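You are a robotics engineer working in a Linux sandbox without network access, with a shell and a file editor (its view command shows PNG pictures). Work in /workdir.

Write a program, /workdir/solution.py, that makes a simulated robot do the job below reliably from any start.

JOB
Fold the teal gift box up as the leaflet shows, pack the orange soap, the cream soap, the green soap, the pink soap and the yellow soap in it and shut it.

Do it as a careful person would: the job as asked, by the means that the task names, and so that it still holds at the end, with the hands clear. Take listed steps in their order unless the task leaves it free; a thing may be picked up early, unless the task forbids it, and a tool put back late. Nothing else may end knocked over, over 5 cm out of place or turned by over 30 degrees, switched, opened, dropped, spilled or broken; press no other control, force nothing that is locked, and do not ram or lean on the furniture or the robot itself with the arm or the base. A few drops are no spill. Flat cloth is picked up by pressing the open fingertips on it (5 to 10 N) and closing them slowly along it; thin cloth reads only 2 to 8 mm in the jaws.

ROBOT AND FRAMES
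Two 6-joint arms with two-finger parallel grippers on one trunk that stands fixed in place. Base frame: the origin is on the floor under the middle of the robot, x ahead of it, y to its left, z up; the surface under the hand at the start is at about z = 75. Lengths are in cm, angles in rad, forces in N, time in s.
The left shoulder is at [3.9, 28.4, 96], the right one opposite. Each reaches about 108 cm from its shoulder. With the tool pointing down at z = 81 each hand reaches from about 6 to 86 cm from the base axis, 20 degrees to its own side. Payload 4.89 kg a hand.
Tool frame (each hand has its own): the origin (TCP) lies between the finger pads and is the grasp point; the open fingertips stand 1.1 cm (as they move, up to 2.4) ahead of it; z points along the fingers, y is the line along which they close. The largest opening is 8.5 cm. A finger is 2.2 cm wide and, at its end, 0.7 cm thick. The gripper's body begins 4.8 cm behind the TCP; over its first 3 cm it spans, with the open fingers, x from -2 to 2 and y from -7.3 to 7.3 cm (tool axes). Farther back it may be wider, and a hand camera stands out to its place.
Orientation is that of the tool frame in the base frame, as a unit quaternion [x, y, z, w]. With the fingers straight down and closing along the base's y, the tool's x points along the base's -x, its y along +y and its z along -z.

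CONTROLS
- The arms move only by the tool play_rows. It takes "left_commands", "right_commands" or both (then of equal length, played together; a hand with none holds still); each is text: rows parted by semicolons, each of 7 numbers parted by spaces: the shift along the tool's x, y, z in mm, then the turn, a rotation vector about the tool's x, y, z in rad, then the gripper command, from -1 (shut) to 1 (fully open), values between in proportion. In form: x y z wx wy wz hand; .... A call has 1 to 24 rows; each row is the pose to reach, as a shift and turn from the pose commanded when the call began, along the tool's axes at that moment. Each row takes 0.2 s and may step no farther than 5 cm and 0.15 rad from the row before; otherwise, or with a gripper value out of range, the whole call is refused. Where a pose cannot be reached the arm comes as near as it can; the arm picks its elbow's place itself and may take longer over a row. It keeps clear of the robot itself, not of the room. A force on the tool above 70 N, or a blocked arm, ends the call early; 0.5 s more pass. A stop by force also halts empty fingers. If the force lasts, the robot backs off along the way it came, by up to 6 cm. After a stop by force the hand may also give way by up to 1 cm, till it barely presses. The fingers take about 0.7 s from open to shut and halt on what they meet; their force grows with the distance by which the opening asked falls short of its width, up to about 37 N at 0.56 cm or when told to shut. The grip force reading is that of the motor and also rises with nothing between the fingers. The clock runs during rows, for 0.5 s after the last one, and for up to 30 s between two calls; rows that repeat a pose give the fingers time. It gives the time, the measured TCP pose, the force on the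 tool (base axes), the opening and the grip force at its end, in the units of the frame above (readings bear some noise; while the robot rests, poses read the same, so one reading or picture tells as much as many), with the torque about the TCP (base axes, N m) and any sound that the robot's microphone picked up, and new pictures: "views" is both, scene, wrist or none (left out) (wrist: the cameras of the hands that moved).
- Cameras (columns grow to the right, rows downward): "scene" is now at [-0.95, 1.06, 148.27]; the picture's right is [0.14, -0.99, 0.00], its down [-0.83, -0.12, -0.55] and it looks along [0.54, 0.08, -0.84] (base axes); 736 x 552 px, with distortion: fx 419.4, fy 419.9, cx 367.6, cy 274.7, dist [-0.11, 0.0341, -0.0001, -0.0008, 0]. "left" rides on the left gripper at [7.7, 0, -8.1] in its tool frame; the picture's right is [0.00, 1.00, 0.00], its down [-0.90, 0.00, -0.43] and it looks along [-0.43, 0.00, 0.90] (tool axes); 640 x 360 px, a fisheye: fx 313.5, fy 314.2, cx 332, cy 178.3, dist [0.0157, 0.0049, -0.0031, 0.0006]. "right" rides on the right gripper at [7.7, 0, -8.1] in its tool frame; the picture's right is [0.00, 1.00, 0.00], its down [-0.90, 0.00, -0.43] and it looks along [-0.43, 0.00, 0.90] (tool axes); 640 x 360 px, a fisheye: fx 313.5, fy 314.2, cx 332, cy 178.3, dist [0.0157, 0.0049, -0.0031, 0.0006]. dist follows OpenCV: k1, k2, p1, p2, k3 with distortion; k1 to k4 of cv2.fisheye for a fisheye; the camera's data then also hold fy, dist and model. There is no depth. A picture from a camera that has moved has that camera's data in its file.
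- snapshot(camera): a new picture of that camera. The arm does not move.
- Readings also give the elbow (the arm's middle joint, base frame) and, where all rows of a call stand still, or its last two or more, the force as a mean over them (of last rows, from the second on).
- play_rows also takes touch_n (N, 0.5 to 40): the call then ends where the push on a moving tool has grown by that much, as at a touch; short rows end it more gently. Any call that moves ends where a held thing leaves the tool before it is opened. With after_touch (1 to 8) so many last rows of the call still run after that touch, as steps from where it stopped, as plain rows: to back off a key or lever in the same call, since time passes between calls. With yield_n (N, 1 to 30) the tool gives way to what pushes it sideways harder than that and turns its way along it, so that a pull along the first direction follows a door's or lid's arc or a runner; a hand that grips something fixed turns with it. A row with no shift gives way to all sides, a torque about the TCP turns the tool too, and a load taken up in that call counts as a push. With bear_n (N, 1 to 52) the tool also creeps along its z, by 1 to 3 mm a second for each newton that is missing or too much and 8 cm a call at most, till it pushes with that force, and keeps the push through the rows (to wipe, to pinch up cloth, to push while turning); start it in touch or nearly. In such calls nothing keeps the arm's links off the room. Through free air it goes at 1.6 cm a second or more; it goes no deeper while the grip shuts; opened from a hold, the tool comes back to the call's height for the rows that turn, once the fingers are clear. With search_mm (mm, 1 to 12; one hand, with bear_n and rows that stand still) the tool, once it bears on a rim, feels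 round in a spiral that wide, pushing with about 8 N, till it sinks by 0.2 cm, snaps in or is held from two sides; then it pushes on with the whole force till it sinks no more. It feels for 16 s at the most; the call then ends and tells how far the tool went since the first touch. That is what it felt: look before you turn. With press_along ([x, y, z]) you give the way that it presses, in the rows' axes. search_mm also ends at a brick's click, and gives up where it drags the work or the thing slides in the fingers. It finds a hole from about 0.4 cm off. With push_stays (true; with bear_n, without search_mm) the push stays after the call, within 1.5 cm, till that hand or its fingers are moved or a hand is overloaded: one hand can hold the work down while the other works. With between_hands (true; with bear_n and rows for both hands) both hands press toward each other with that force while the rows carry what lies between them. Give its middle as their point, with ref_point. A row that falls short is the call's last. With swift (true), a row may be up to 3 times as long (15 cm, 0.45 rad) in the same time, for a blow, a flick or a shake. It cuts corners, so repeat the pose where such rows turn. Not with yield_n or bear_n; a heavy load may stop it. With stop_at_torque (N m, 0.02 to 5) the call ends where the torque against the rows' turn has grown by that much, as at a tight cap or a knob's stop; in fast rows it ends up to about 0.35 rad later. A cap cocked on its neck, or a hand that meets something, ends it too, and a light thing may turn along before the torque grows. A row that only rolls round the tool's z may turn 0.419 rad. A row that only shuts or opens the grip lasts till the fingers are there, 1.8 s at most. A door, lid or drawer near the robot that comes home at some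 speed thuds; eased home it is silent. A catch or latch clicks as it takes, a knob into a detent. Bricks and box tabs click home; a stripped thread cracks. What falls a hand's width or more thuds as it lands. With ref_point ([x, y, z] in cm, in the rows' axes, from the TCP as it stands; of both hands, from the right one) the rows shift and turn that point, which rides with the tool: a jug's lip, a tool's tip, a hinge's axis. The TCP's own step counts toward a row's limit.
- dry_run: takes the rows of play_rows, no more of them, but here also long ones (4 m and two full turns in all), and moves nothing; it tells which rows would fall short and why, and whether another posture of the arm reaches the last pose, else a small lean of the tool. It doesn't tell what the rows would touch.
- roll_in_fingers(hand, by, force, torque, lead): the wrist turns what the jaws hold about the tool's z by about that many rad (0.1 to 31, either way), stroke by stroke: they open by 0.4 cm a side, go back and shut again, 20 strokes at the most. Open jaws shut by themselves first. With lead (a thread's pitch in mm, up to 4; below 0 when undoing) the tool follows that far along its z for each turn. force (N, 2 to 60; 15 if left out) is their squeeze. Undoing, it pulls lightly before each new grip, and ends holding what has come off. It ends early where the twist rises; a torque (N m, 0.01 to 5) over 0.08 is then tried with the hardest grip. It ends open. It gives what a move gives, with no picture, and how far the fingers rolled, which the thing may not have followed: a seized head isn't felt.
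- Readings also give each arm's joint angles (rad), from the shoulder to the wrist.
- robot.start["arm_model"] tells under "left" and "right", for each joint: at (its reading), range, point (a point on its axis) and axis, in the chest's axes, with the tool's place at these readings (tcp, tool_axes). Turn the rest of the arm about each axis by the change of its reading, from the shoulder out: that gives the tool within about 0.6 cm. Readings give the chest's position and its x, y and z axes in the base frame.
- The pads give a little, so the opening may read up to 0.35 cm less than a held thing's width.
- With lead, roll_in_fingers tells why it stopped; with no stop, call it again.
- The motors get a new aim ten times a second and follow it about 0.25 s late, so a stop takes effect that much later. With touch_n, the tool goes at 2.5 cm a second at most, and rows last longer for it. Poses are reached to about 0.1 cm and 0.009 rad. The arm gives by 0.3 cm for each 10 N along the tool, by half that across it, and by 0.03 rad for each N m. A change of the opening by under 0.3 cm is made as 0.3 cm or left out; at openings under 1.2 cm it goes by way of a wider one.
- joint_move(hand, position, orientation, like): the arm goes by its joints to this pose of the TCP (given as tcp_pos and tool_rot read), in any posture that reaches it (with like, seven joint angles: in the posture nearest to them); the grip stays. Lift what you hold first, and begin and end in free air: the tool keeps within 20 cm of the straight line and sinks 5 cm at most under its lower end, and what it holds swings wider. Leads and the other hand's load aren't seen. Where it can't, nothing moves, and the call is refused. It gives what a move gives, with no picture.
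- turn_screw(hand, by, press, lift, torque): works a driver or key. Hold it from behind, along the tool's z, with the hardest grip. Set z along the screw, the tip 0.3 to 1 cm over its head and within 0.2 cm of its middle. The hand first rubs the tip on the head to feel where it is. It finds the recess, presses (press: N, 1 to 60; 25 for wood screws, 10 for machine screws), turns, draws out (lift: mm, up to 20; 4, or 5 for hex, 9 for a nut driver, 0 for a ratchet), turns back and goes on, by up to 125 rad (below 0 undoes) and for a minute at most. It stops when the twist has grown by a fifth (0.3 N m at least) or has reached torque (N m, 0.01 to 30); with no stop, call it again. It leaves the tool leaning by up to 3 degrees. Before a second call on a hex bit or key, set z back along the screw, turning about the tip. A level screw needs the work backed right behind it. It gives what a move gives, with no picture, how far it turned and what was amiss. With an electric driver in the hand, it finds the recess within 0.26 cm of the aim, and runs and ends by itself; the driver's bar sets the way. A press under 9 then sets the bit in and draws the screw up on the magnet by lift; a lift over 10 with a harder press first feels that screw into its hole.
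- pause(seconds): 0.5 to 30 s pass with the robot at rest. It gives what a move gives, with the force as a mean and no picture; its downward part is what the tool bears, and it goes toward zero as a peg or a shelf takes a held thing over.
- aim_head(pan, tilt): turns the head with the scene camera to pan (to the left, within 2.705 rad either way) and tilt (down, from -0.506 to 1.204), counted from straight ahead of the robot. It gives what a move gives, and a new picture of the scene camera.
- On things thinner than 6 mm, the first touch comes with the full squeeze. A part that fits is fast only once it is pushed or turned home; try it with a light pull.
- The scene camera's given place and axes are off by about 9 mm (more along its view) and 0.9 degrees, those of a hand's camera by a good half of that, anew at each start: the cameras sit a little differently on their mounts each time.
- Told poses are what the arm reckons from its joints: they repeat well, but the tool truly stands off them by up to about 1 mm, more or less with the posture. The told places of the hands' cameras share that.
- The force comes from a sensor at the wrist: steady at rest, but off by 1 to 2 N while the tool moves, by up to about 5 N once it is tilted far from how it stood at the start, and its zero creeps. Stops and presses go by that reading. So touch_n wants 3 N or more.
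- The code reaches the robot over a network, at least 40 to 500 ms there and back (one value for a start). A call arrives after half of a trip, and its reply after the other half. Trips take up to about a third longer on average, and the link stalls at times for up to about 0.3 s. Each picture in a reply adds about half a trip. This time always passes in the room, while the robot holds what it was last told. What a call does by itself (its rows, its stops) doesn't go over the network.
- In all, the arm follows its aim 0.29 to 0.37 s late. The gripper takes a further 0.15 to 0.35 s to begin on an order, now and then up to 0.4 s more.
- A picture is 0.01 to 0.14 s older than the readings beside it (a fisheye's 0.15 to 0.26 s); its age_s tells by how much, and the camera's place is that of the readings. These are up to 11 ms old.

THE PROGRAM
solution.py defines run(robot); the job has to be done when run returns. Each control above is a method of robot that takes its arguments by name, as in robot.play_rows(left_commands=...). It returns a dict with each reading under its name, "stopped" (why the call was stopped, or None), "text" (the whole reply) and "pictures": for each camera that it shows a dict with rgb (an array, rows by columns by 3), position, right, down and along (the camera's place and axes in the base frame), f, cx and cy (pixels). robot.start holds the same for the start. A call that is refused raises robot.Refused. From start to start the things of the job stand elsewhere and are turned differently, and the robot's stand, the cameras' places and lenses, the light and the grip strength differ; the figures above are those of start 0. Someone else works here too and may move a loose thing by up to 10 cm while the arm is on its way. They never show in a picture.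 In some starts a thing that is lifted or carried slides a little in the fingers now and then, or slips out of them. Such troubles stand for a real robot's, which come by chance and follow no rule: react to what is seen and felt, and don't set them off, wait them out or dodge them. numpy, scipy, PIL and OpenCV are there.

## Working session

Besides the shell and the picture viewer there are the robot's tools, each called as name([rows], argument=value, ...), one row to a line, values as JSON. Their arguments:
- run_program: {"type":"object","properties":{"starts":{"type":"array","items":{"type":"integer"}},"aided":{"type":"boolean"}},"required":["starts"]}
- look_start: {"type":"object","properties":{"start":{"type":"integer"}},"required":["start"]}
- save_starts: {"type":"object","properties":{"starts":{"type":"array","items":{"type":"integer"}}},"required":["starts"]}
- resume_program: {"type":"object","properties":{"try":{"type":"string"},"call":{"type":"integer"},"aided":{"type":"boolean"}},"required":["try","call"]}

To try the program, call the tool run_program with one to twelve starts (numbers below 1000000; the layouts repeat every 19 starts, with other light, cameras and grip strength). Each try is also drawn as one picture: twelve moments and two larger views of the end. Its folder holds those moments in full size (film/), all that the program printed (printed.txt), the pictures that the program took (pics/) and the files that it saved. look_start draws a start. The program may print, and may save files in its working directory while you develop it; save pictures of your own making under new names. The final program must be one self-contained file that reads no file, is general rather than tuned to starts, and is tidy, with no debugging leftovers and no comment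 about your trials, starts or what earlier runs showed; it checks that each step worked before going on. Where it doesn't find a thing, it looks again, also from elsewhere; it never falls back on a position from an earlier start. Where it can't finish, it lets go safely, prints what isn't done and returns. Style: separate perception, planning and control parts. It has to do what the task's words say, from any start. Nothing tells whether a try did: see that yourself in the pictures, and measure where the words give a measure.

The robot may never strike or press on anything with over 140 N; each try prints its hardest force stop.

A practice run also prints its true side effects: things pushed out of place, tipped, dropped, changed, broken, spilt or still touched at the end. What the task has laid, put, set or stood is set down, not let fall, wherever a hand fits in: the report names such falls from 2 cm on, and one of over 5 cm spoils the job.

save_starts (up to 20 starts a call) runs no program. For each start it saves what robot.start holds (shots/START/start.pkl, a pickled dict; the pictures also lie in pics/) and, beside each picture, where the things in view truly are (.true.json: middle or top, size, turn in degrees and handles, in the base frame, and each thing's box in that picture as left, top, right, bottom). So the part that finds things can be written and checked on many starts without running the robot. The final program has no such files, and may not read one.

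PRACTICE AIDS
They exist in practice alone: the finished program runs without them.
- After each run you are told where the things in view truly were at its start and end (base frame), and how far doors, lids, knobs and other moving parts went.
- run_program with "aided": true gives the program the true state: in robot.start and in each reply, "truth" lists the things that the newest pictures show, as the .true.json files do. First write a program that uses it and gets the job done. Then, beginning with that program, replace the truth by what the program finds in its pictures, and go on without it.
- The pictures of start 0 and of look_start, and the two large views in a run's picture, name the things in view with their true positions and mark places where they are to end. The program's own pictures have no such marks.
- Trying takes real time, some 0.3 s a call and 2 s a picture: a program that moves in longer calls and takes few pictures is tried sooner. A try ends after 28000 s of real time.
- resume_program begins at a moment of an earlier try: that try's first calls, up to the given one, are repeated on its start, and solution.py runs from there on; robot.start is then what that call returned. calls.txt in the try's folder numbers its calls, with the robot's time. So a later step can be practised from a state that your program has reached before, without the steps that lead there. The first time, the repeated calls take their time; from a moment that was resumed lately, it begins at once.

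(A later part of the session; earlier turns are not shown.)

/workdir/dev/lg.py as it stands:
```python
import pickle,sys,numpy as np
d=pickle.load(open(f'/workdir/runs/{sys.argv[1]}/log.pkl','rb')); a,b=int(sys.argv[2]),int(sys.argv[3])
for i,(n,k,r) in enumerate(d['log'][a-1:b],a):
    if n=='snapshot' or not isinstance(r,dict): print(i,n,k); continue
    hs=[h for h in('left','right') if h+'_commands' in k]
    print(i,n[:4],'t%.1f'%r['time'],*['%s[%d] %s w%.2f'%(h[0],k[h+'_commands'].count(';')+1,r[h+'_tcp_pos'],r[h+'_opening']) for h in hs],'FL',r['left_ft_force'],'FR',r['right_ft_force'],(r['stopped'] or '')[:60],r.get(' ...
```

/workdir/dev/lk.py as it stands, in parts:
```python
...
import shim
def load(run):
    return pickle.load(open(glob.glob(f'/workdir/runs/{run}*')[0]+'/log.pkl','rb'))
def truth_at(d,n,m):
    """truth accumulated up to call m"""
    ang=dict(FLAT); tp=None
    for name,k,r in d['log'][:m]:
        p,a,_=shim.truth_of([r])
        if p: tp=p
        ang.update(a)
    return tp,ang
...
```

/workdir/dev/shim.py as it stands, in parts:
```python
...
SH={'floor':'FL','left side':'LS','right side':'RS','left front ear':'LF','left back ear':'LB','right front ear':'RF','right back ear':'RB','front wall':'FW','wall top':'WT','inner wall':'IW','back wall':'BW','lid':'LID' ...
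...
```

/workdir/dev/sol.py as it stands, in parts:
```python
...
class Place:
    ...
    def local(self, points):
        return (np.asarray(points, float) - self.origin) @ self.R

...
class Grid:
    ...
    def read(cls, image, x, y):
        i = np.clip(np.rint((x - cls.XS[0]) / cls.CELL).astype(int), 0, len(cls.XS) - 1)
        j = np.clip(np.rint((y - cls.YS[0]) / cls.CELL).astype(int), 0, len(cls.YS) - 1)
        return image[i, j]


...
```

```bash
cd /workdir; cat runs/055_start4/trace.txt | cut -c1-190
```

```text
[8]   STOP stopped in row 8 (left hand): the force on the tool changed by as much as was as
[27] calib True z 74.98 at 47.1 5.0 -92.7 err -0.18 -0.01 -0.74
[27] fold_side -1 t=60
[33]   look sup 0.69 err -0.01 -0.22 -0.5
[44]   look sup 0.69 err -0.10 -0.14 -0.8 LS=87(88) LB=-13(-11)
[44]   slide -1 (47 5 -93) (48 9 -90)
[47]   look sup 0.80 err -0.08 -0.17 -0.6 LF=-13(-15)
[53]   look sup 0.78 err -0.07 -0.22 -0.4
[53] fold_side 1 t=133
[59]   look sup 0.86 err -0.07 -0.32 -0.6
[70]   look sup 0.86 err -0.01 -0.27 -0.4 RS=87(88) RF=-13(-12)
[72]   look sup 0.87 err 0.02 -0.29 -0.4
[72] fold_ear 1 -1 right front ear 155 3 71 t=187
[79]   look sup 0.76 err 0.10 -0.18 -0.4 RF=85(87) RS=83(84)
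[79] fold_ear 1 1 right back ear 157 14 86 t=205
[86]   look sup 0.72 err -0.04 -0.14 -0.5 RB=92(91) LB=-13(-18)
[92]   look sup 0.78 err -0.18 -0.00 -0.6
[92] fold_ear -1 -1 left front ear 155 3 71 t=246
[99]   look sup 0.75 err 0.11 0.08 -0.5 LF=88(87) LS=82(83)
[99] fold_ear -1 1 left back ear 157 14 86 t=264
[106]   look sup 0.61 err -0.02 0.08 -0.3 LB=89(90)
[106] roll_front t=292
[106]   slide 1 (48 9 -90) (52 8 -90)
[109]   look sup 0.82 err -0.01 0.01 -0.4
[115]   look sup 0.78 err 0.03 -0.01 -0.4 RS=88(89)
[121]   look sup 0.61 err 0.07 -0.20 -0.4
[141]   heard click, click
[143]   look sup 0.65 err 0.12 -0.30 -0.2 LS=90(83) IW=98(90) WT=81(90) FW=90(84) RF=90(88)
[143] raise_back t=398
[143]   slide 1 (52 7 -90) (39 9 -95)
[146]   look sup 0.80 err -0.19 -0.13 -0.5 WT=81(90) IW=98(90) LF=90(84)
[152]   look sup 0.77 err -0.16 -0.15 -0.7 WT=81(90) IW=98(90) LF=90(84)
[158]   look sup 0.66 err -0.09 -0.09 -0.5 IW=98(90) LF=90(84) WT=81(90)
[170]   look sup 0.65 err -0.14 -0.15 -0.0 IW=98(90) LF=90(84) WT=81(90)
[174] !! Trying again: the back wall does not stay up
[178]   look sup 0.71 err -0.03 -0.10 -0.1 LF=90(84) WT=81(90) IW=98(90)
[178] raise_back t=489
[185]   look sup 0.66 err -0.11 -0.10 -0.1 IW=98(90) LF=90(84) WT=81(90)
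[196]   look sup 0.60 err -0.10 -0.05 -0.5 IW=98(90) LF=90(84) WT=81(90) BW=31(32)
[205]   look sup 0.71 err -0.05 -0.07 -0.3 BW=2(2) LF=90(84)
[205] fold_wings t=564
[205]   slide 1 (39 9 -96) (39 2 -85)
[208]   look sup 0.79 err 0.06 -0.07 -0.3 WT=81(90) IW=98(90) LF=90(84)
[214]   look sup 0.75 err -0.19 -0.13 -0.8 WT=81(90) IW=98(90) LF=90(83)
[220]   look sup 0.68 err -0.20 -0.16 -0.3 FL=3(2) FLAP=13(18)
[231]   look sup 0.69 err -0.20 -0.11 -0.4 LW=48(49)
[234]   look sup 0.74 err -0.06 -0.05 -0.4 FL=0(0)
[240]   look sup 0.72 err -0.11 -0.05 -0.4 FL=3(2)
[251]   look sup 0.76 err -0.14 -0.07 -0.5 RW=49(49)
[254]   look sup 0.74 err -0.21 -0.00 -0.6 FL=0(0)
[254] fold_flap t=670
[259]   look sup 0.57 err -0.11 -0.09 -0.3 FL=4(4)
[271]   look sup 0.57 err -0.15 -0.16 -0.3 FLAP=85(85)
[274]   look sup 0.72 err -0.06 -0.04 -0.1 FL=0(0) LF=90(83) WT=81(92)
[274] stand_lid t=721
[276]   look sup 0.66 err 0.00 0.08 0.0 WT=81(92) IW=98(92)
[288]   look sup 0.68 err -0.08 -0.05 -0.5 WT=82(92) IW=98(92)
[288]   slide 1 (39 2 -85) (45 3 -90)
[291]   look sup 0.78 err -0.12 0.01 -0.6 RF=90(85) WT=82(92) IW=98(92) BW=40(42) LID=6(6)
[297]   look sup 0.74 err -0.19 -0.01 -0.3 RF=90(85) WT=82(92) RW=49(44) IW=98(92)
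[297] pack orange t=780
[300]   soap orange n2 h2.2 fit 0.04 err 0.09 0.06 -0.33 -0 true [43.2, -36.1, 76.8] 4.0 tilt 0
[307]   soap orange n1 h2.2 fit 0.06 err 0.06 0.06 -0.42 0 true [48.5, 9.4, 82.9] -1.0 tilt 0
[309]   STOP stopped in row 8 (right hand): the force on the tool changed by as much as was a
[313]   look sup 0.57 err -0.05 0.07 -0.3 WT=82(92) IW=98(92) FW=90(82) RF=90(85)
[314]   soap orange n3 h2.2 fit 0.04 err 0.05 0.05 -0.09 0 true [48.5, 9.5, 76.4] -1.0 tilt 0
[314] pack cream t=807
[317]   soap cream n2 h2.2 fit 0.03 err 0.09 0.07 -0.15 -0 true [53.1, -32.0, 76.8] -3.0 tilt 0
[319]   soap cream n6 h2.2 fit 0.03 err 0.06 0.06 -0.14 -1 true [53.1, -32.0, 76.8] -3.0 tilt 0
[326]   soap cream n1 h2.2 fit 0.06 err 0.05 -0.03 -0.39 -4 true [48.4, 3.1, 82.7] 0.0 tilt 0
[328]   STOP stopped in row 9 (right hand): the force on the tool changed by as much as was a
[332]   look sup 0.73 err 0.04 -0.15 -0.3 WT=82(93) IW=98(93) FW=90(84) RF=90(85)
[333]   soap cream n2 h2.2 fit 0.07 err 0.00 -0.00 -0.06 -1 true [48.5, 3.2, 76.4] 0.0 tilt 0
[333] pack green t=838
[335]   soap green n2 h2.2 fit 0.04 err 0.09 0.07 -0.29 -0 true [43.1, -28.1, 76.8] -1.0 tilt 0
[342]   soap green n1 h2.2 fit 0.06 err -0.01 0.08 -0.23 -0 true [48.1, -3.0, 82.8] 0.0 tilt 0
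[344]   STOP stopped in row 8 (right hand): the force on the tool changed by as much as was a
[348]   look sup 0.71 err 0.07 -0.09 -0.3 WT=82(93) RF=90(85) IW=98(93) FW=90(83)
[349]   soap green n3 h2.2 fit 0.04 err -0.12 0.04 0.10 -1 true [48.1, -3.0, 76.4] 0.0 tilt 0
[349] pack pink t=863
[352]   soap pink n2 h2.2 fit 0.02 err -0.14 0.13 -0.09 -1 true [53.0, -24.0, 76.8] 6.0 tilt 0
[359]   soap pink n1 h2.2 fit 0.06 err 0.00 0.11 -0.20 -0 true [41.9, 6.9, 82.7] -90.0 tilt 0
[361]   STOP stopped in row 8 (right hand): the force on the tool changed by as much as was a
[365]   look sup 0.76 err 0.10 -0.20 -0.2 WT=82(93) IW=98(93) FW=90(85) RF=90(85) LB=89(84)
[366]   soap pink n3 h2.2 fit 0.04 err 0.24 0.05 0.07 -0 true [41.9, 6.9, 76.4] -90.0 tilt 0
[366] pack yellow t=893
[368]   soap yellow n2 h2.2 fit 0.04 err -0.14 0.25 -0.33 -0 true [43.0, -20.1, 76.8] 2.0 tilt 0
[370]   soap yellow n2 h2.2 fit 0.04 err -0.15 0.26 -0.33 -0 true [43.0, -20.1, 76.8] 2.0 tilt 0
[376]   soap yellow n1 h2.2 fit 0.03 err 0.10 0.05 -0.28 -1 true [41.6, -0.8, 82.8] -90.0 tilt 0
[378]   STOP stopped in row 9 (right hand): the force on the tool changed by as much as was a
[382]   look sup 0.75 err 0.08 -0.18 -0.3 WT=82(93) IW=98(93) RF=90(85) FW=90(84)
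[383]   soap yellow n2 h2.2 fit 0.02 err 0.45 0.02 0.06 -2 true [41.6, -0.8, 76.4] -90.0 tilt 0
[383] shut t=922
[387]   look sup 0.75 err -0.06 -0.04 -0.3 RF=90(85) WT=82(93)
[397]   look sup 0.62 err 0.02 0.08 0.1 RW=87(88) WT=82(95) LID=63(65) RF=90(85) LF=90(85)
[409]   look sup 0.75 err 0.03 0.11 -0.3 LF=90(85) RW=88(83) LW=88(82) WT=82(94) LID=93(89)
[409] !! The box is folded, packed and shut.
```

```bash
cd /workdir; sed -n 1,200p runs/055_start1/trace.txt | cut -c1-190; ls runs/055_start1 runs/055_start1/film
```

```text
[8]   STOP stopped in row 8 (left hand): the force on the tool changed by as much as was as
[27] calib True z 74.97 at 53.2 6.0 -109.7 err -0.00 -0.01 0.32
[27] fold_side 1 t=57
[33]   look sup 0.67 err 0.03 -0.15 0.1
[45]   look sup 0.66 err 0.13 -0.15 0.2 RS=87(88) RB=-13(-18)
[45]   slide 1 (53 6 -110) (52 6 -80)
[48]   look sup 0.77 err 0.17 -0.10 0.3 RF=-13(-18)
[54]   look sup 0.75 err 0.18 -0.22 -0.3 RF=-13(-18)
[54] fold_side -1 t=136
[61]   look sup 0.86 err 0.09 -0.26 -0.2
[72]   look sup 0.82 err 0.01 -0.20 -0.4 LS=88(89) LF=-13(-19)
[74]   look sup 0.89 err 0.03 -0.20 -0.3 LF=-13(-18)
[74] fold_ear -1 -1 left front ear 155 3 71 t=190
[81]   look sup 0.64 err 0.02 0.01 -0.2 LF=86(87) RF=-13(-18) LS=83(84)
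[81] fold_ear -1 1 left back ear 157 14 86 t=207
[88]   look sup 0.63 err 0.08 0.01 -0.1 LB=91(91) RF=-13(-18) RB=-13(-20)
[95]   look sup 0.76 err 0.06 0.04 -0.2
[95] fold_ear 1 -1 right front ear 155 3 71 t=250
[102]   look sup 0.75 err -0.01 0.03 -0.1 RF=88(89) RS=82(84)
[102] fold_ear 1 1 right back ear 157 14 86 t=268
[109]   look sup 0.73 err -0.01 -0.02 -0.2 RB=91(90)
[109] roll_front t=296
[115]   look sup 0.76 err -0.06 -0.05 -0.1
[136]   look sup 0.45 err -0.50 -0.27 -1.0 LS=88(82) IW=71(90) WT=32(91) FW=50(52)
[140] !! Trying again: the front wall is not locked
[144]   look sup 0.66 err 0.08 -0.09 -0.2 RS=88(88) IW=71(54) WT=32(52)
[144] roll_front t=393
[150]   look sup 0.57 err -0.04 -0.20 -0.2 IW=71(54) WT=32(49)
[164]   look sup 0.51 err 0.04 0.04 -0.2 IW=68(91) FW=22(63)
[168] !! Trying again: the front wall is not locked
[172]   look sup 0.64 err 0.11 -0.02 -0.4 IW=68(52) WT=30(52) FW=22(17)
[172] roll_front t=476
[179]   look sup 0.64 err -0.04 -0.03 -0.4 IW=68(51)
[203]   look sup 0.52 err 0.00 -0.14 0.5 IW=60(91) FW=21(48)
[207] !! Trying again: the front wall is not locked
[211]   look sup 0.69 err 0.11 0.02 0.3 IW=60(44) WT=26(46)
[211] roll_front t=582
[217]   look sup 0.75 err -0.06 -0.05 0.3 IW=60(44)
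[241]   look sup 0.58 err 0.02 0.06 0.3 IW=58(90) FW=20(37)
[245] !! Stopped, as the front wall is not locked. Not done: lock the front wall, raise the back wall, fold the wings, fold the flap, stand the lid up, pack the soaps, shut the lid
runs/055_start1:
calls.txt
film
film.png
log.pkl
pics
printed.txt
solution.py
trace.txt

runs/055_start1/film:
00_0s.png
01_16s.png
02_57s.png
03_78s.png
04_109s.png
05_152s.png
06_206s.png
07_295s.png
08_368s.png
09_458s.png
10_636s.png
11_678s.png
```

```bash
cd /workdir/dev; python3 lg.py 055_start1 110 140 | cut -c1-200; echo; python3 lg.py 055_start4 116 143 | cut -c1-200; grep -n -A8 "roll_front" ../runs/055_start5/trace.txt | head -30 | cut -c1-170
```

```text
110 play t300.2 r[7] [42.55, -0.89, 91.14] w4.48 FL [-1.1, 1.5, 31.6] FR [0.6, -0.3, -1.0]  
111 play t303.2 l[11] [55.32, 10.15, 89.59] w0.00 FL [-0.2, -1.0, -2.1] FR [-0.1, -0.3, 0.0]  
112 play t304.7 l[4] [55.37, 10.09, 78.79] w0.00 FL [-0.5, -0.3, -1.4] FR [-0.3, -0.3, -0.1]  
113 play t306.7 l[6] [55.37, 10.11, 77.85] w0.00 FL [-8.9, 1.1, 33.1] FR [0.1, -0.4, -0.1]  
114 play t307.8 l[2] [55.32, 10.11, 77.85] w0.00 FL [6.5, 0.7, 29.0] FR [-0.2, -0.4, 0.0]  
115 snapshot {'camera': 'right'}
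116 play t310.3 r[5] [35.69, 3.01, 86.41] w4.48 FL [6.7, 0.3, 28.7] FR [0.0, -0.7, -0.3]  
117 play t311.8 r[4] [35.69, 2.94, 77.82] w4.48 FL [6.1, 0.3, 28.9] FR [-0.5, 0.0, -0.4]  
118 play t313.2 r[3] [35.73, 2.97, 77.42] w4.48 FL [6.3, 0.5, 28.7] FR [-1.7, -1.4, 4.6]  
119 play t315.7 r[9] [36.67, 3.19, 77.38] w4.63 FL [7.0, 0.4, 28.3] FR [-16.7, -4.1, 3.0]  
120 play t320.9 r[22] [36.14, 3.06, 80.42] w4.48 FL [6.8, 1.1, 28.6] FR [1.5, -0.1, -0.3]  
121 play t323.2 r[8] [35.75, 3.03, 78.28] w3.16 FL [6.4, 0.7, 28.9] FR [-0.2, -1.1, 0.3]  
122 play t327.6 r[18] [44.03, 4.53, 86.18] w3.21 FL [6.0, 0.7, 29.0] FR [-2.5, -2.8, 0.8]  
123 play t330.4 r[10] [32.85, 2.47, 82.21] w3.16 FL [6.1, 1.0, 28.8] FR [0.3, -1.1, -0.7]  
124 play t333.1 r[10] [34.08, 2.69, 78.84] w0.00 FL [5.5, 0.5, 29.4] FR [-0.9, -1.3, 0.0]  
125 play t336.0 r[11] [42.37, 4.21, 84.58] w0.00 FL [5.2, 0.7, 29.2] FR [-3.1, -1.3, -0.6]  
126 play t342.0 r[24] [45.55, 4.78, 83.18] w4.24 FL [5.0, 0.7, 29.1] FR [2.2, -0.4, 4.0]  
127 play t347.5 r[24] [45.93, 4.85, 80.76] w3.92 FL [5.2, 0.9, 29.1] FR [0.5, -1.5, 6.1]  
128 play t351.4 r[12] [45.52, 4.78, 79.94] w2.60 FL [5.2, 0.5, 28.8] FR [-4.3, -1.9, 8.6]  
129 play t356.9 r[24] [45.07, 4.68, 78.01] w1.76 FL [3.7, 0.4, 29.5] FR [-0.1, -0.6, -3.2]  
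130 play t361.7 r[18] [44.67, 4.61, 78.23] w0.92 FL [3.6, 0.5, 29.7] FR [-4.8, -2.3, -0.4]  
131 paus t365.2 FL [3.7, 0.7, 29.6] FR [-4.9, -2.2, -0.2]  
132 play t368.4 r[8] [44.79, 4.62, 86.29] w3.00 FL [3.5, 0.7, 29.4] FR [-0.3, -0.9, -0.3]  
133 play t370.4 r[6] [45.19, 4.74, 83.24] w0.00 FL [3.3, 0.4, 29.5] FR [0.0, -0.4, 1.4]  
134 play t373.7 r[13] [45.3, 4.75, 82.5] w0.00 FL [3.5, 0.6, 29.4] FR [0.0, -2.9, 17.2]  
135 play t375.5 r[5] [42.45, -0.85, 91.13] w4.52 FL [2.8, 1.0, 30.2] FR [0.4, -0.4, -0.7]  
136 snapshot {'camera': 'right'}
137 play t378.9 r[7] [42.46, -0.84, 95.18] w4.52 FL [3.0, 0.5, 29.2] FR [-0.7, -0.9, -0.4]  
138 play t380.4 r[4] [42.49, -0.82, 103.05] w4.52 FL [2.7, 0.4, 30.0] FR [-0.5, 0.3, -1.0]  
139 play t382.8 l[8] [55.53, 11.21, 80.32] w0.00 FL [-0.1, -0.5, -2.0] FR [-0.1, 0.0, -0.9]  
140 play t385.1 l[8] [55.44, 11.32, 102.98] w0.00 FL [-0.1, -0.4, -2.1] FR [-0.1, -0.4, -0.7]  

116 play t319.1 r[14] [41.4, 2.54, 91.21] w4.48 FL [0.3, -0.2, 0.5] FR [-0.2, -0.2, -0.4]  
117 play t323.6 l[19] [56.09, 11.07, 89.54] w0.00 FL [-0.4, 1.5, 1.6] FR [-0.1, -0.1, -0.1]  
118 play t325.2 l[4] [56.19, 11.05, 78.8] w0.00 FL [-0.1, 1.4, 1.8] FR [0.0, -0.3, -0.1]  
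119 play t327.1 l[6] [56.22, 11.05, 77.85] w0.00 FL [-8.7, 2.7, 33.2] FR [-0.2, 0.1, 0.0]  
120 play t328.3 l[2] [56.15, 11.06, 77.85] w0.00 FL [6.4, -0.4, 31.2] FR [-0.1, -0.1, -0.2]  
121 snapshot {'camera': 'right'}
122 play t330.9 r[5] [35.14, 7.53, 86.57] w4.48 FL [6.2, -0.4, 31.3] FR [-0.8, 0.1, -0.1]  
123 play t332.4 r[4] [35.18, 7.55, 77.9] w4.48 FL [5.7, -0.4, 31.4] FR [-0.7, 0.5, 0.2]  
124 play t333.8 r[3] [35.19, 7.55, 77.4] w4.52 FL [5.6, -0.3, 31.5] FR [-1.3, 0.4, 2.1]  
125 play t336.4 r[9] [36.36, 7.55, 77.35] w4.68 FL [6.0, -0.1, 31.0] FR [-12.2, -0.8, 3.4]  
126 play t337.5 r[2] [36.39, 7.55, 77.34] w4.68 FL [6.4, 0.0, 30.7] FR [-14.1, -0.6, 1.9]  
127 play t342.7 r[22] [35.59, 7.45, 80.36] w4.48 FL [6.1, 0.1, 30.8] FR [-0.1, 0.8, -0.1]  
128 play t345.2 r[8] [35.22, 7.58, 78.35] w3.20 FL [5.6, 0.4, 31.4] FR [-0.7, 1.1, 0.5]  
129 play t349.6 r[18] [43.57, 7.5, 86.31] w3.20 FL [5.8, 0.4, 31.5] FR [-2.8, 2.0, 0.9]  
130 play t352.4 r[10] [32.27, 7.58, 82.3] w3.20 FL [5.5, 0.7, 31.3] FR [-0.1, 0.7, 0.4]  
131 play t355.1 r[10] [33.56, 7.54, 78.94] w0.00 FL [4.8, 0.4, 31.9] FR [-0.4, 0.8, 0.8]  
132 play t358.1 r[11] [41.96, 7.5, 84.69] w0.00 FL [4.6, 0.5, 31.9] FR [-2.6, 1.3, 0.0]  
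133 play t364.0 r[24] [45.14, 7.52, 83.33] w4.28 FL [4.7, 0.9, 31.4] FR [0.5, 1.1, 5.2]  
134 play t369.6 r[24] [45.61, 7.5, 80.83] w3.92 FL [4.5, 0.8, 31.7] FR [-0.7, 0.1, 5.2]  
135 play t373.5 r[12] [45.27, 7.5, 79.79] w2.52 FL [4.2, 1.0, 32.1] FR [-0.6, 1.1, 3.3]  
136 play t379.1 r[24] [44.97, 7.51, 78.31] w2.04 FL [2.8, 1.0, 32.4] FR [4.2, 0.3, -0.1]  
137 play t383.5 r[18] [44.42, 7.48, 78.41] w0.92 FL [1.1, 0.9, 33.1] FR [0.6, 2.8, -5.2]  
138 paus t387.1 FL [1.0, 0.7, 33.2] FR [0.4, 2.3, -6.0]  
139 play t391.2 r[8] [44.4, 7.48, 86.35] w3.04 FL [1.3, 0.7, 33.2] FR [-0.7, 0.5, 0.1]  
140 play t393.1 r[6] [44.88, 7.58, 83.21] w0.00 FL [1.2, 1.1, 33.1] FR [-0.6, 0.5, 0.5]  
141 play t396.5 r[13] [44.87, 7.55, 82.47] w0.00 FL [1.6, 1.1, 32.4] FR [-1.3, -2.0, 15.7]  click, click
142 play t398.3 r[5] [41.2, 2.5, 91.13] w4.44 FL [1.2, 0.8, 33.1] FR [-0.5, 0.6, 0.4]  
143 snapshot {'camera': 'right'}
24:[117] roll_front t=362
25-[123]   look sup 0.79 err 0.07 0.04 -0.1
26-[144]   look sup 0.49 err -0.31 -0.29 -0.8 LS=87(81) IW=71(90) WT=32(91) FW=50(53)
27-[148] !! Trying again: the front wall is not locked
28-[152]   look sup 0.61 err -0.09 0.08 -0.2 RS=86(84) IW=71(54) WT=32(53)
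29:[152] roll_front t=472
30-[159]   look sup 0.63 err 0.07 -0.16 -0.1 IW=71(54) WT=32(50)
31-[160]   STOP a pose is out of reach row 5 (row 5: the arm would meet the other arm; short by 2.0 cm and 0.07 rad)
32-[161]   STOP a pose is out of reach row 1 (row 1: the arm would meet the other arm; short by 1.9 cm and 0.07 rad)
33-[174]   look sup 0.51 err 0.20 -0.02 -0.1 IW=68(91) FW=23(65)
34-[178] !! Trying again: the front wall is not locked
35-[182]   look sup 0.48 err 0.11 0.18 -0.2 WT=30(68) FW=23(9)
36:[182] roll_front t=568
37-[189]   look sup 0.53 err 0.11 0.09 -0.3 FW=23(9)
38-[213]   look sup 0.54 err 0.18 -0.14 -0.2 IW=69(90) FW=23(65)
39-[217] !! Trying again: the front wall is not locked
40-[221]   look sup 0.48 err 0.06 -0.05 -0.4 RF=88(92) IW=69(89) WT=30(83) FW=23(6)
41:[221] roll_front t=688
42-[227]   look sup 0.57 err 0.11 -0.17 -0.3 IW=69(89) RF=88(92) FW=23(6)
43-[251]   look sup 0.55 err 0.11 -0.16 -0.3 IW=68(90) FW=22(63)
44-[255] !! Stopped, as the front wall is not locked. Not done: lock the front wall, raise the back wall, fold the wings, fold the flap, stand the lid up, pack the soaps,
```

```bash
cd /workdir/dev; python3 lk.py 055_start1 136 t; cat vis.py
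```

```text
both -0.50 -0.27 -1.0 0.45 {'front wall': (52, 50), 'wall top': (91, 32), 'inner wall': (90, 71), 'left side': (82, 88), 'left front ear': (88, 86), 'left back ear': (92, 91), 'right side': (84, 82), 'right front ear': (90, 88), 'right back ear': (90, 91)}
right -0.50 -0.27 -1.0 0.45 {'front wall': (52, 50), 'wall top': (91, 32), 'inner wall': (90, 71), 'left side': (82, 88), 'left front ear': (88, 86), 'left back ear': (92, 91), 'right side': (84, 82), 'right front ear': (90, 88), 'right back ear': (90, 91)} [0.073 0.189 0.562 0.002 0.002 0.001]
import sys; sys.path.insert(0,'/workdir/dev')
from sol import *
import pickle, json, time, glob
from PIL import Image
NAMES={'lid flap':'flap','left lid wing':'left wing','right lid wing':'right wing'}
def truth_box(things,place=None,angles=None):
    angles=dict(angles or FLAT)
    for t in things:
        n=t['name']
        if n=='teal gift box': place=Place(t['centre'][0],t['centre'][1],t['yaw'],75.)
        elif n.startswith('teal') and 'now' in t: angles[NAMES.get(n[14:],n[14:])]=t['now']
    return place,angles
def overlay(view,place,angles,s=2,reach=.3):
    im=cv2.resize(np.asarray(view.data['rgb']),None,fx=s,fy=s,interpolation=cv2.INTER_CUBIC)
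    e=Edges(view,place,angles)
    for p in e.pixels: cv2.circle(im,tuple(np.rint((p+.5)*s-.5).astype(int)),1,(255,0,0),-1)
    e.search(reach)
    for p in e.pixels: cv2.circle(im,tuple(np.rint((p+.5)*s-.5).astype(int)),1,(255,255,255),-1)
    return im
def sheet(ims,cols,path='/tmp/a.png'):
    h=max(i.shape[0] for i in ims); w=max(i.shape[1] for i in ims); rows=-(-len(ims)//cols)
    o=np.zeros((rows*h,cols*w,3),np.uint8)
    for k,i in enumerate(ims): o[k//cols*h:k//cols*h+i.shape[0],k%cols*w:k%cols*w+i.shape[1]]=i
    Image.fromarray(o).save(path)
def shot(s):
    st=pickle.load(open(f'/workdir/shots/{s}/start.pkl','rb')); T=[]
    for cam in('scene','left','right'): T+=json.load(open(f'/workdir/shots/{s}/pics/000_{cam}.true.json'))['things']
    return st,T
```

View /tmp/a.png

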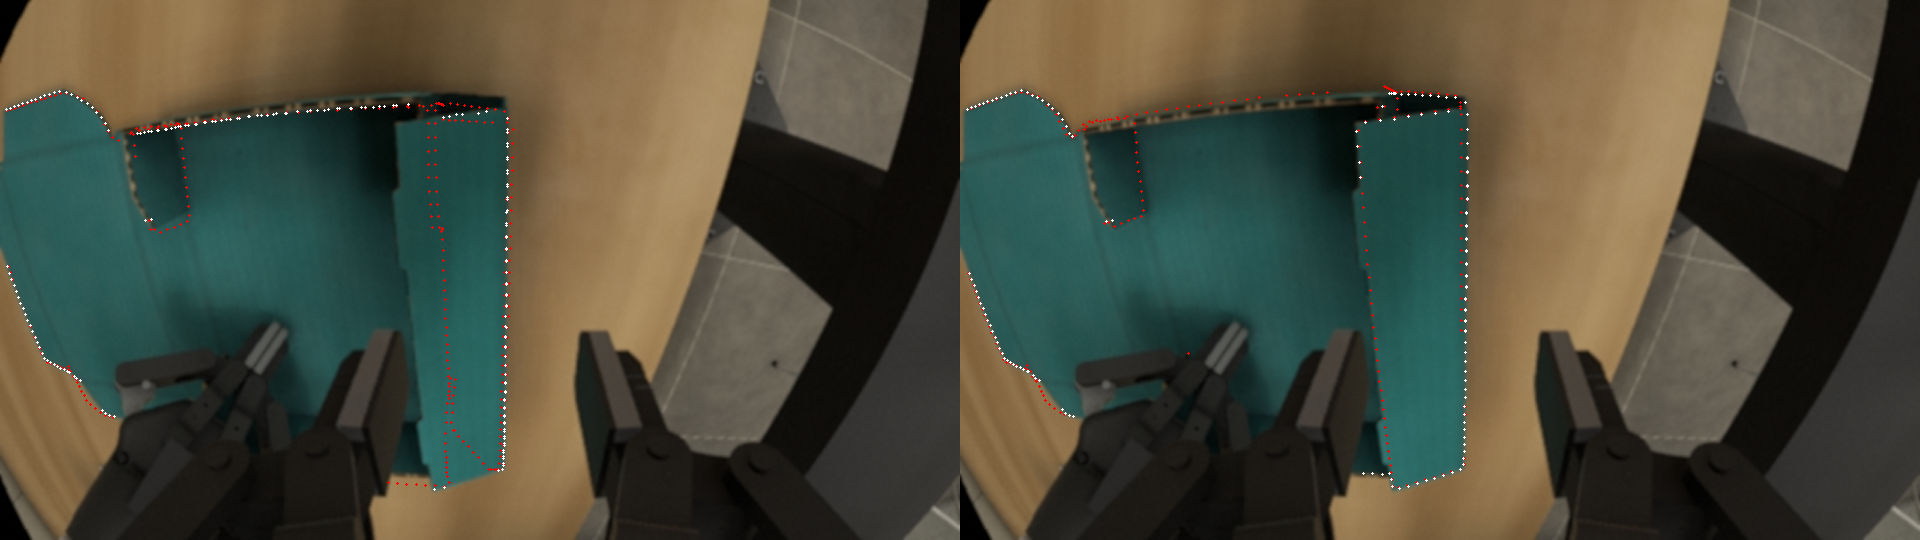

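```bash
cd /workdir/dev; cat > fl.py <<'E'
import pickle,sys,numpy as np,re
from lk import *
for run in sys.argv[1:]:
    d=load(run); tr=open(glob.glob(f'/workdir/runs/{run}*')[0]+'/trace.txt').read().split('\n')
    i=[k for k,l in enumerate(tr) if 'roll_front' in l][0]; n=int(re.match(r'\[(\d+)',tr[i]).group(1))
    # find pause 3 after
    m=next(j for j in range(n,len(d['log'])) if d['log'][j][0]=='pause' and d['log'][j][1]['seconds']==3)
    tp,ta=truth_at(d,0,m)
    print(run,[l[:45] for l in tr[i:i+8] if 'look' in l and int(re.match(r'\[(\d+)',l).group(1))<m][-1], {shim.SH[k]:round(a) for k,a in ta.items() if abs(a)>3})
    for j in range(m-5,m+4):
        nm,k,r=d['log'][j]; p=tp.local(r['right_tcp_pos']); f=np.array(r['right_ft_force'])@tp.R
        print('  ',j+1,'u %.2f v %.2f z %.2f'%tuple(p),'w %.2f g %.0f'%(r['right_opening'],r['right_grip_force']),'F %.1f %.1f %.1f'%tuple(f),r.get('heard') or '')
E
python3 fl.py 055_start1/ 055_start5 055_start4 055_start3 055_start7 055_start10 055_start18 2>&1 | cut -c1-170
```

```text
Traceback (most recent call last):
  File "/workdir/dev/fl.py", line 4, in <module>
    d=load(run); tr=open(glob.glob(f'/workdir/runs/{run}*')[0]+'/trace.txt').read().split('\n')
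  File "/workdir/dev/lk.py", line 5, in load
    return pickle.load(open(glob.glob(f'/workdir/runs/{run}*')[0]+'/log.pkl','rb'))
                       ~~~~^^^^^^^^^^^^^^^^^^^^^^^^^^^^^^^^^^^^^^^^^^^^^^^^^^^^^^^
FileNotFoundError: [Errno 2] No such file or directory: '/workdir/runs/055_start1/film/log.pkl'
```

```bash
cd /workdir; ls runs | head -60 | tr '\n' ' '; ls dev; python3 - <<'E'
import json
t=json.load(open('/workdir/shots/4/pics/000_scene.true.json'))
for x in t['things']:
    if 'teal' in x['name']: print(json.dumps(x)[:330])
E
```

```text
002_start17 003_start17 004_start17 005_start17 006_start17 007_start17 008_start17 009_start17 010_start17 011_start4 012_start4 013_start4 014_start4 015_start4 016_start4 017_start4 018_start4 019_start4 020_start4 021_start4 022_start4 023_start4 024_start4 025_start4 026_start1 026_start4 026_start7 027_start4 028_start4 029_start4 030_start4 031_start4 032_start4 033_start4 034_start4 035_start4 036_start4 037_start4 038_start4 039_start4 040_start4 041_start4 042_start4 043_start4 044_start4 045_start4 046_start4 047_start4 048_start4 049_start4 050_start4 051_start4 052_start4 053_start14 054_start0 054_start12 054_start5 055_start1 055_start10 055_start16 __pycache__
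build.py
cam.py
colors.py
ctl.py
exp.py
exp2.py
fl.py
lg.py
lk.py
maps.py
mock.py
mont.py
replay.py
rs.sh
seq1.py
seq2.py
seq3.py
seq4.py
seq5.py
seq6.py
seq7.py
shim.py
sol.py
t1.py
t2.py
t3.py
t4.py
t5.py
t6.py
t7.py
t8.py
t9.py
vis.py
{"name": "teal gift box", "centre": [47.3, 5.0, 75.1], "size": [21.3, 16.3, 0.3], "yaw": -92.0, "tilt": 0, "foot_top_z": [75.0, 75.3], "box": [248, 251, 334, 318]}
{"name": "teal gift box inside", "top": [47.4, 4.9, 75.3], "size": [18.6, 12.6], "yaw": -92.0}
```

```bash
cd /workdir/dev; sed -i "s#return pickle.load(open(glob.glob(f'/workdir/runs/{run}\*')\[0\]+'/log.pkl','rb'))#return pickle.load(open(rundir(run)+'/log.pkl','rb'))#" lk.py; python3 - <<'E'
s=open('/workdir/dev/lk.py').read()
s=s.replace("def load(run):","def rundir(run):\n    import os\n    return f'/workdir/runs/{run}' if os.path.isdir(f'/workdir/runs/{run}') else sorted(glob.glob(f'/workdir/runs/{run}*'))[0]\ndef load(run):")
open('/workdir/dev/lk.py','w').write(s)
s=open('/workdir/dev/fl.py').read().replace("glob.glob(f'/workdir/runs/{run}*')[0]","rundir(run)")
open('/workdir/dev/fl.py','w').write(s)
E
python3 fl.py 055_start1 055_start5 055_start4 055_start3 055_start7 055_start10 055_start18 2>&1 | cut -c1-170
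```

```text
055_start1 [115]   look sup 0.76 err -0.06 -0.05 -0.1 {'FW': 91, 'WT': 58, 'IW': 121, 'LS': 88, 'LF': 90, 'LB': 91, 'RS': 82, 'RF': 90, 'RB': 91}
   126 u -0.09 v -6.94 z 8.18 w 4.24 g 2 F 0.8 2.1 4.0 
   127 u -0.09 v -6.55 z 5.76 w 3.92 g 2 F 1.6 0.2 6.1 
   128 u -0.09 v -6.97 z 4.94 w 2.60 g 6 F 1.1 -4.6 8.6 
   129 u -0.07 v -7.43 z 3.01 w 1.76 g 6 F 0.6 -0.2 -3.2 
   130 u -0.07 v -7.84 z 3.23 w 0.92 g 45 F 1.4 -5.1 -0.4 
   131 u -0.07 v -7.84 z 3.23 w 0.92 g 46 F 1.3 -5.2 -0.2 
   132 u -0.06 v -7.72 z 11.29 w 3.00 g 0 F 0.8 -0.5 -0.3 
   133 u -0.11 v -7.30 z 8.24 w 0.00 g 37 F 0.4 -0.1 1.4 
   134 u -0.10 v -7.19 z 7.50 w 0.00 g 36 F 2.9 -0.5 17.2 
055_start5 [123]   look sup 0.79 err 0.07 0.04 -0.1 {'FW': 91, 'WT': 58, 'IW': 121, 'LS': 88, 'LF': 90, 'LB': 90, 'RS': 81, 'RF': 90, 'RB': 90}
   134 u -0.02 v -6.88 z 8.20 w 4.20 g 1 F -0.2 1.0 4.6 
   135 u 0.01 v -6.54 z 5.96 w 4.00 g 2 F 1.0 -1.1 9.0 
   136 u -0.05 v -6.89 z 5.25 w 2.76 g 11 F 1.5 -5.0 14.1 
   137 u -0.00 v -7.41 z 2.97 w 1.76 g 8 F -2.2 -0.3 -0.3 
   138 u 0.04 v -7.85 z 3.13 w 0.92 g 43 F 0.2 -3.9 -2.4 
   139 u 0.03 v -7.85 z 3.13 w 0.92 g 43 F 0.5 -4.0 -3.0 
   140 u 0.08 v -7.73 z 11.37 w 3.00 g 0 F -0.4 0.3 -0.1 
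   141 u 0.03 v -7.30 z 8.16 w 0.00 g 34 F 0.6 -0.3 0.7 
   142 u 0.02 v -7.16 z 7.46 w 0.00 g 33 F 2.9 0.4 15.5 
055_start4 [121]   look sup 0.61 err 0.07 -0.20 -0.4 {'FW': 90, 'WT': 70, 'IW': 110, 'LS': 90, 'LF': 90, 'LB': 89, 'RS': 86, 'RF': 90, 'RB': 92}
   133 u -0.02 v -7.16 z 8.33 w 4.28 g 2 F -1.1 0.5 5.2 
   134 u -0.00 v -6.69 z 5.83 w 3.92 g 1 F -0.1 -0.7 5.2 
   135 u -0.00 v -7.03 z 4.79 w 2.52 g 2 F -1.1 -0.6 3.3 
   136 u -0.01 v -7.33 z 3.31 w 2.04 g 18 F -0.3 4.2 -0.1 
   137 u 0.02 v -7.88 z 3.41 w 0.92 g 26 F -2.8 0.6 -5.2 
   138 u 0.03 v -7.89 z 3.41 w 0.92 g 26 F -2.3 0.4 -6.0 
   139 u 0.02 v -7.90 z 11.35 w 3.04 g 0 F -0.5 -0.7 0.1 
   140 u -0.08 v -7.42 z 8.21 w 0.00 g 28 F -0.5 -0.6 0.5 
   141 u -0.05 v -7.43 z 7.47 w 0.00 g 28 F 2.0 -1.3 15.7 click, click
055_start3 [130]   look sup 0.71 err 0.10 -0.15 -0.1 {'FW': 90, 'WT': 78, 'IW': 103, 'LS': 90, 'LF': 90, 'LB': 91, 'RS': 87, 'RF': 90, 'RB': 91}
   141 u -0.04 v -7.07 z 8.23 w 4.28 g 1 F -1.0 1.2 4.1 
   142 u -0.07 v -6.63 z 5.82 w 3.89 g 1 F -0.4 -0.2 5.1 
   143 u -0.08 v -7.00 z 4.93 w 2.63 g 5 F 0.8 -4.1 8.1 
   144 u -0.08 v -7.31 z 3.31 w 2.16 g 21 F -1.8 3.8 2.5 
   145 u -0.06 v -7.88 z 3.44 w 0.94 g 40 F 0.3 -2.4 -2.9 
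   146 u -0.06 v -7.88 z 3.45 w 0.94 g 40 F -0.6 -2.9 -1.9 
   147 u -0.02 v -7.93 z 11.43 w 2.99 g 0 F 0.4 0.5 0.2 
   148 u -0.08 v -7.43 z 8.27 w 0.00 g 32 F -0.6 -0.4 0.5 
   149 u -0.05 v -7.33 z 7.46 w 0.00 g 33 F 1.2 -0.7 15.8 click, click
055_start7 [128]   look sup 0.72 err -0.03 0.05 -0.5 RS= {'FW': 90, 'WT': 71, 'IW': 109, 'LS': 90, 'LF': 90, 'LB': 90, 'RS': 86, 'RF': 90, 'RB': 91}
   139 u 0.01 v -6.96 z 8.24 w 4.29 g 2 F 0.6 1.3 4.9 
   140 u 0.05 v -6.52 z 5.71 w 3.89 g 1 F 0.7 0.3 4.2 
   141 u 0.04 v -6.91 z 4.78 w 2.61 g 5 F 0.8 -4.1 4.8 
   142 u 0.04 v -7.29 z 3.36 w 2.01 g 21 F 0.9 -1.3 7.1 
   143 u 0.05 v -7.76 z 3.44 w 0.92 g 30 F 0.6 -2.5 0.2 
   144 u 0.05 v -7.76 z 3.44 w 0.92 g 30 F 1.0 -2.8 0.3 
   145 u 0.08 v -7.75 z 11.33 w 3.00 g 0 F 0.1 -0.4 -0.3 
   146 u 0.07 v -7.34 z 8.21 w 0.00 g 33 F -0.1 -0.7 0.4 
   147 u 0.04 v -7.16 z 7.50 w 0.00 g 33 F 2.3 -1.7 18.6 click, click
055_start10 [145]   look sup 0.78 err -0.12 -0.02 -0.3 {'FW': 90, 'WT': 71, 'IW': 109, 'LS': 89, 'LF': 90, 'LB': 91, 'RS': 82, 'RF': 90, 'RB': 90}
   156 u -0.17 v -6.95 z 8.28 w 4.25 g 2 F 0.7 1.3 5.3 
   157 u -0.16 v -6.57 z 5.84 w 3.88 g 0 F 0.5 -1.1 6.0 
   158 u -0.18 v -6.96 z 4.94 w 2.64 g 5 F 1.2 -2.7 7.8 
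   159 u -0.20 v -7.27 z 3.36 w 2.20 g 22 F 0.3 2.4 3.5 
   160 u -0.16 v -7.86 z 3.47 w 0.93 g 35 F 1.0 -3.9 0.0 
   161 u -0.16 v -7.86 z 3.47 w 0.93 g 35 F 0.7 -3.9 0.3 
   162 u -0.13 v -7.75 z 11.41 w 3.01 g 0 F 0.9 -0.5 0.2 
   163 u -0.13 v -7.36 z 8.28 w 0.00 g 32 F 0.5 -0.5 0.7 
   164 u -0.11 v -7.28 z 7.48 w 0.00 g 32 F 3.4 -0.7 14.8 click, click
055_start18 [137]   look sup 0.81 err 0.21 -0.18 -0.2 {'FW': 90, 'WT': 74, 'IW': 106, 'LS': 90, 'LF': 90, 'LB': 91, 'RS': 81, 'RF': 90, 'RB': 92}
   149 u 0.13 v -7.02 z 8.17 w 4.25 g 2 F -0.2 1.7 4.5 
   150 u 0.15 v -6.59 z 5.69 w 3.88 g 1 F 0.5 0.5 4.1 
   151 u 0.20 v -6.85 z 4.70 w 2.67 g 5 F 0.5 0.1 3.3 
   152 u 0.14 v -7.15 z 3.20 w 2.17 g 17 F -1.8 6.1 -0.8 
   153 u 0.18 v -7.78 z 3.31 w 0.93 g 29 F 0.0 1.8 -7.1 
   154 u 0.18 v -7.79 z 3.31 w 0.93 g 29 F 0.1 1.5 -7.8 
   155 u 0.18 v -7.79 z 11.36 w 3.04 g 0 F 0.2 0.2 -0.4 
   156 u 0.18 v -7.41 z 8.18 w 0.00 g 22 F 0.1 0.2 0.2 
   157 u 0.19 v -7.28 z 7.50 w 0.00 g 22 F 2.0 -2.1 16.4 click, click
```

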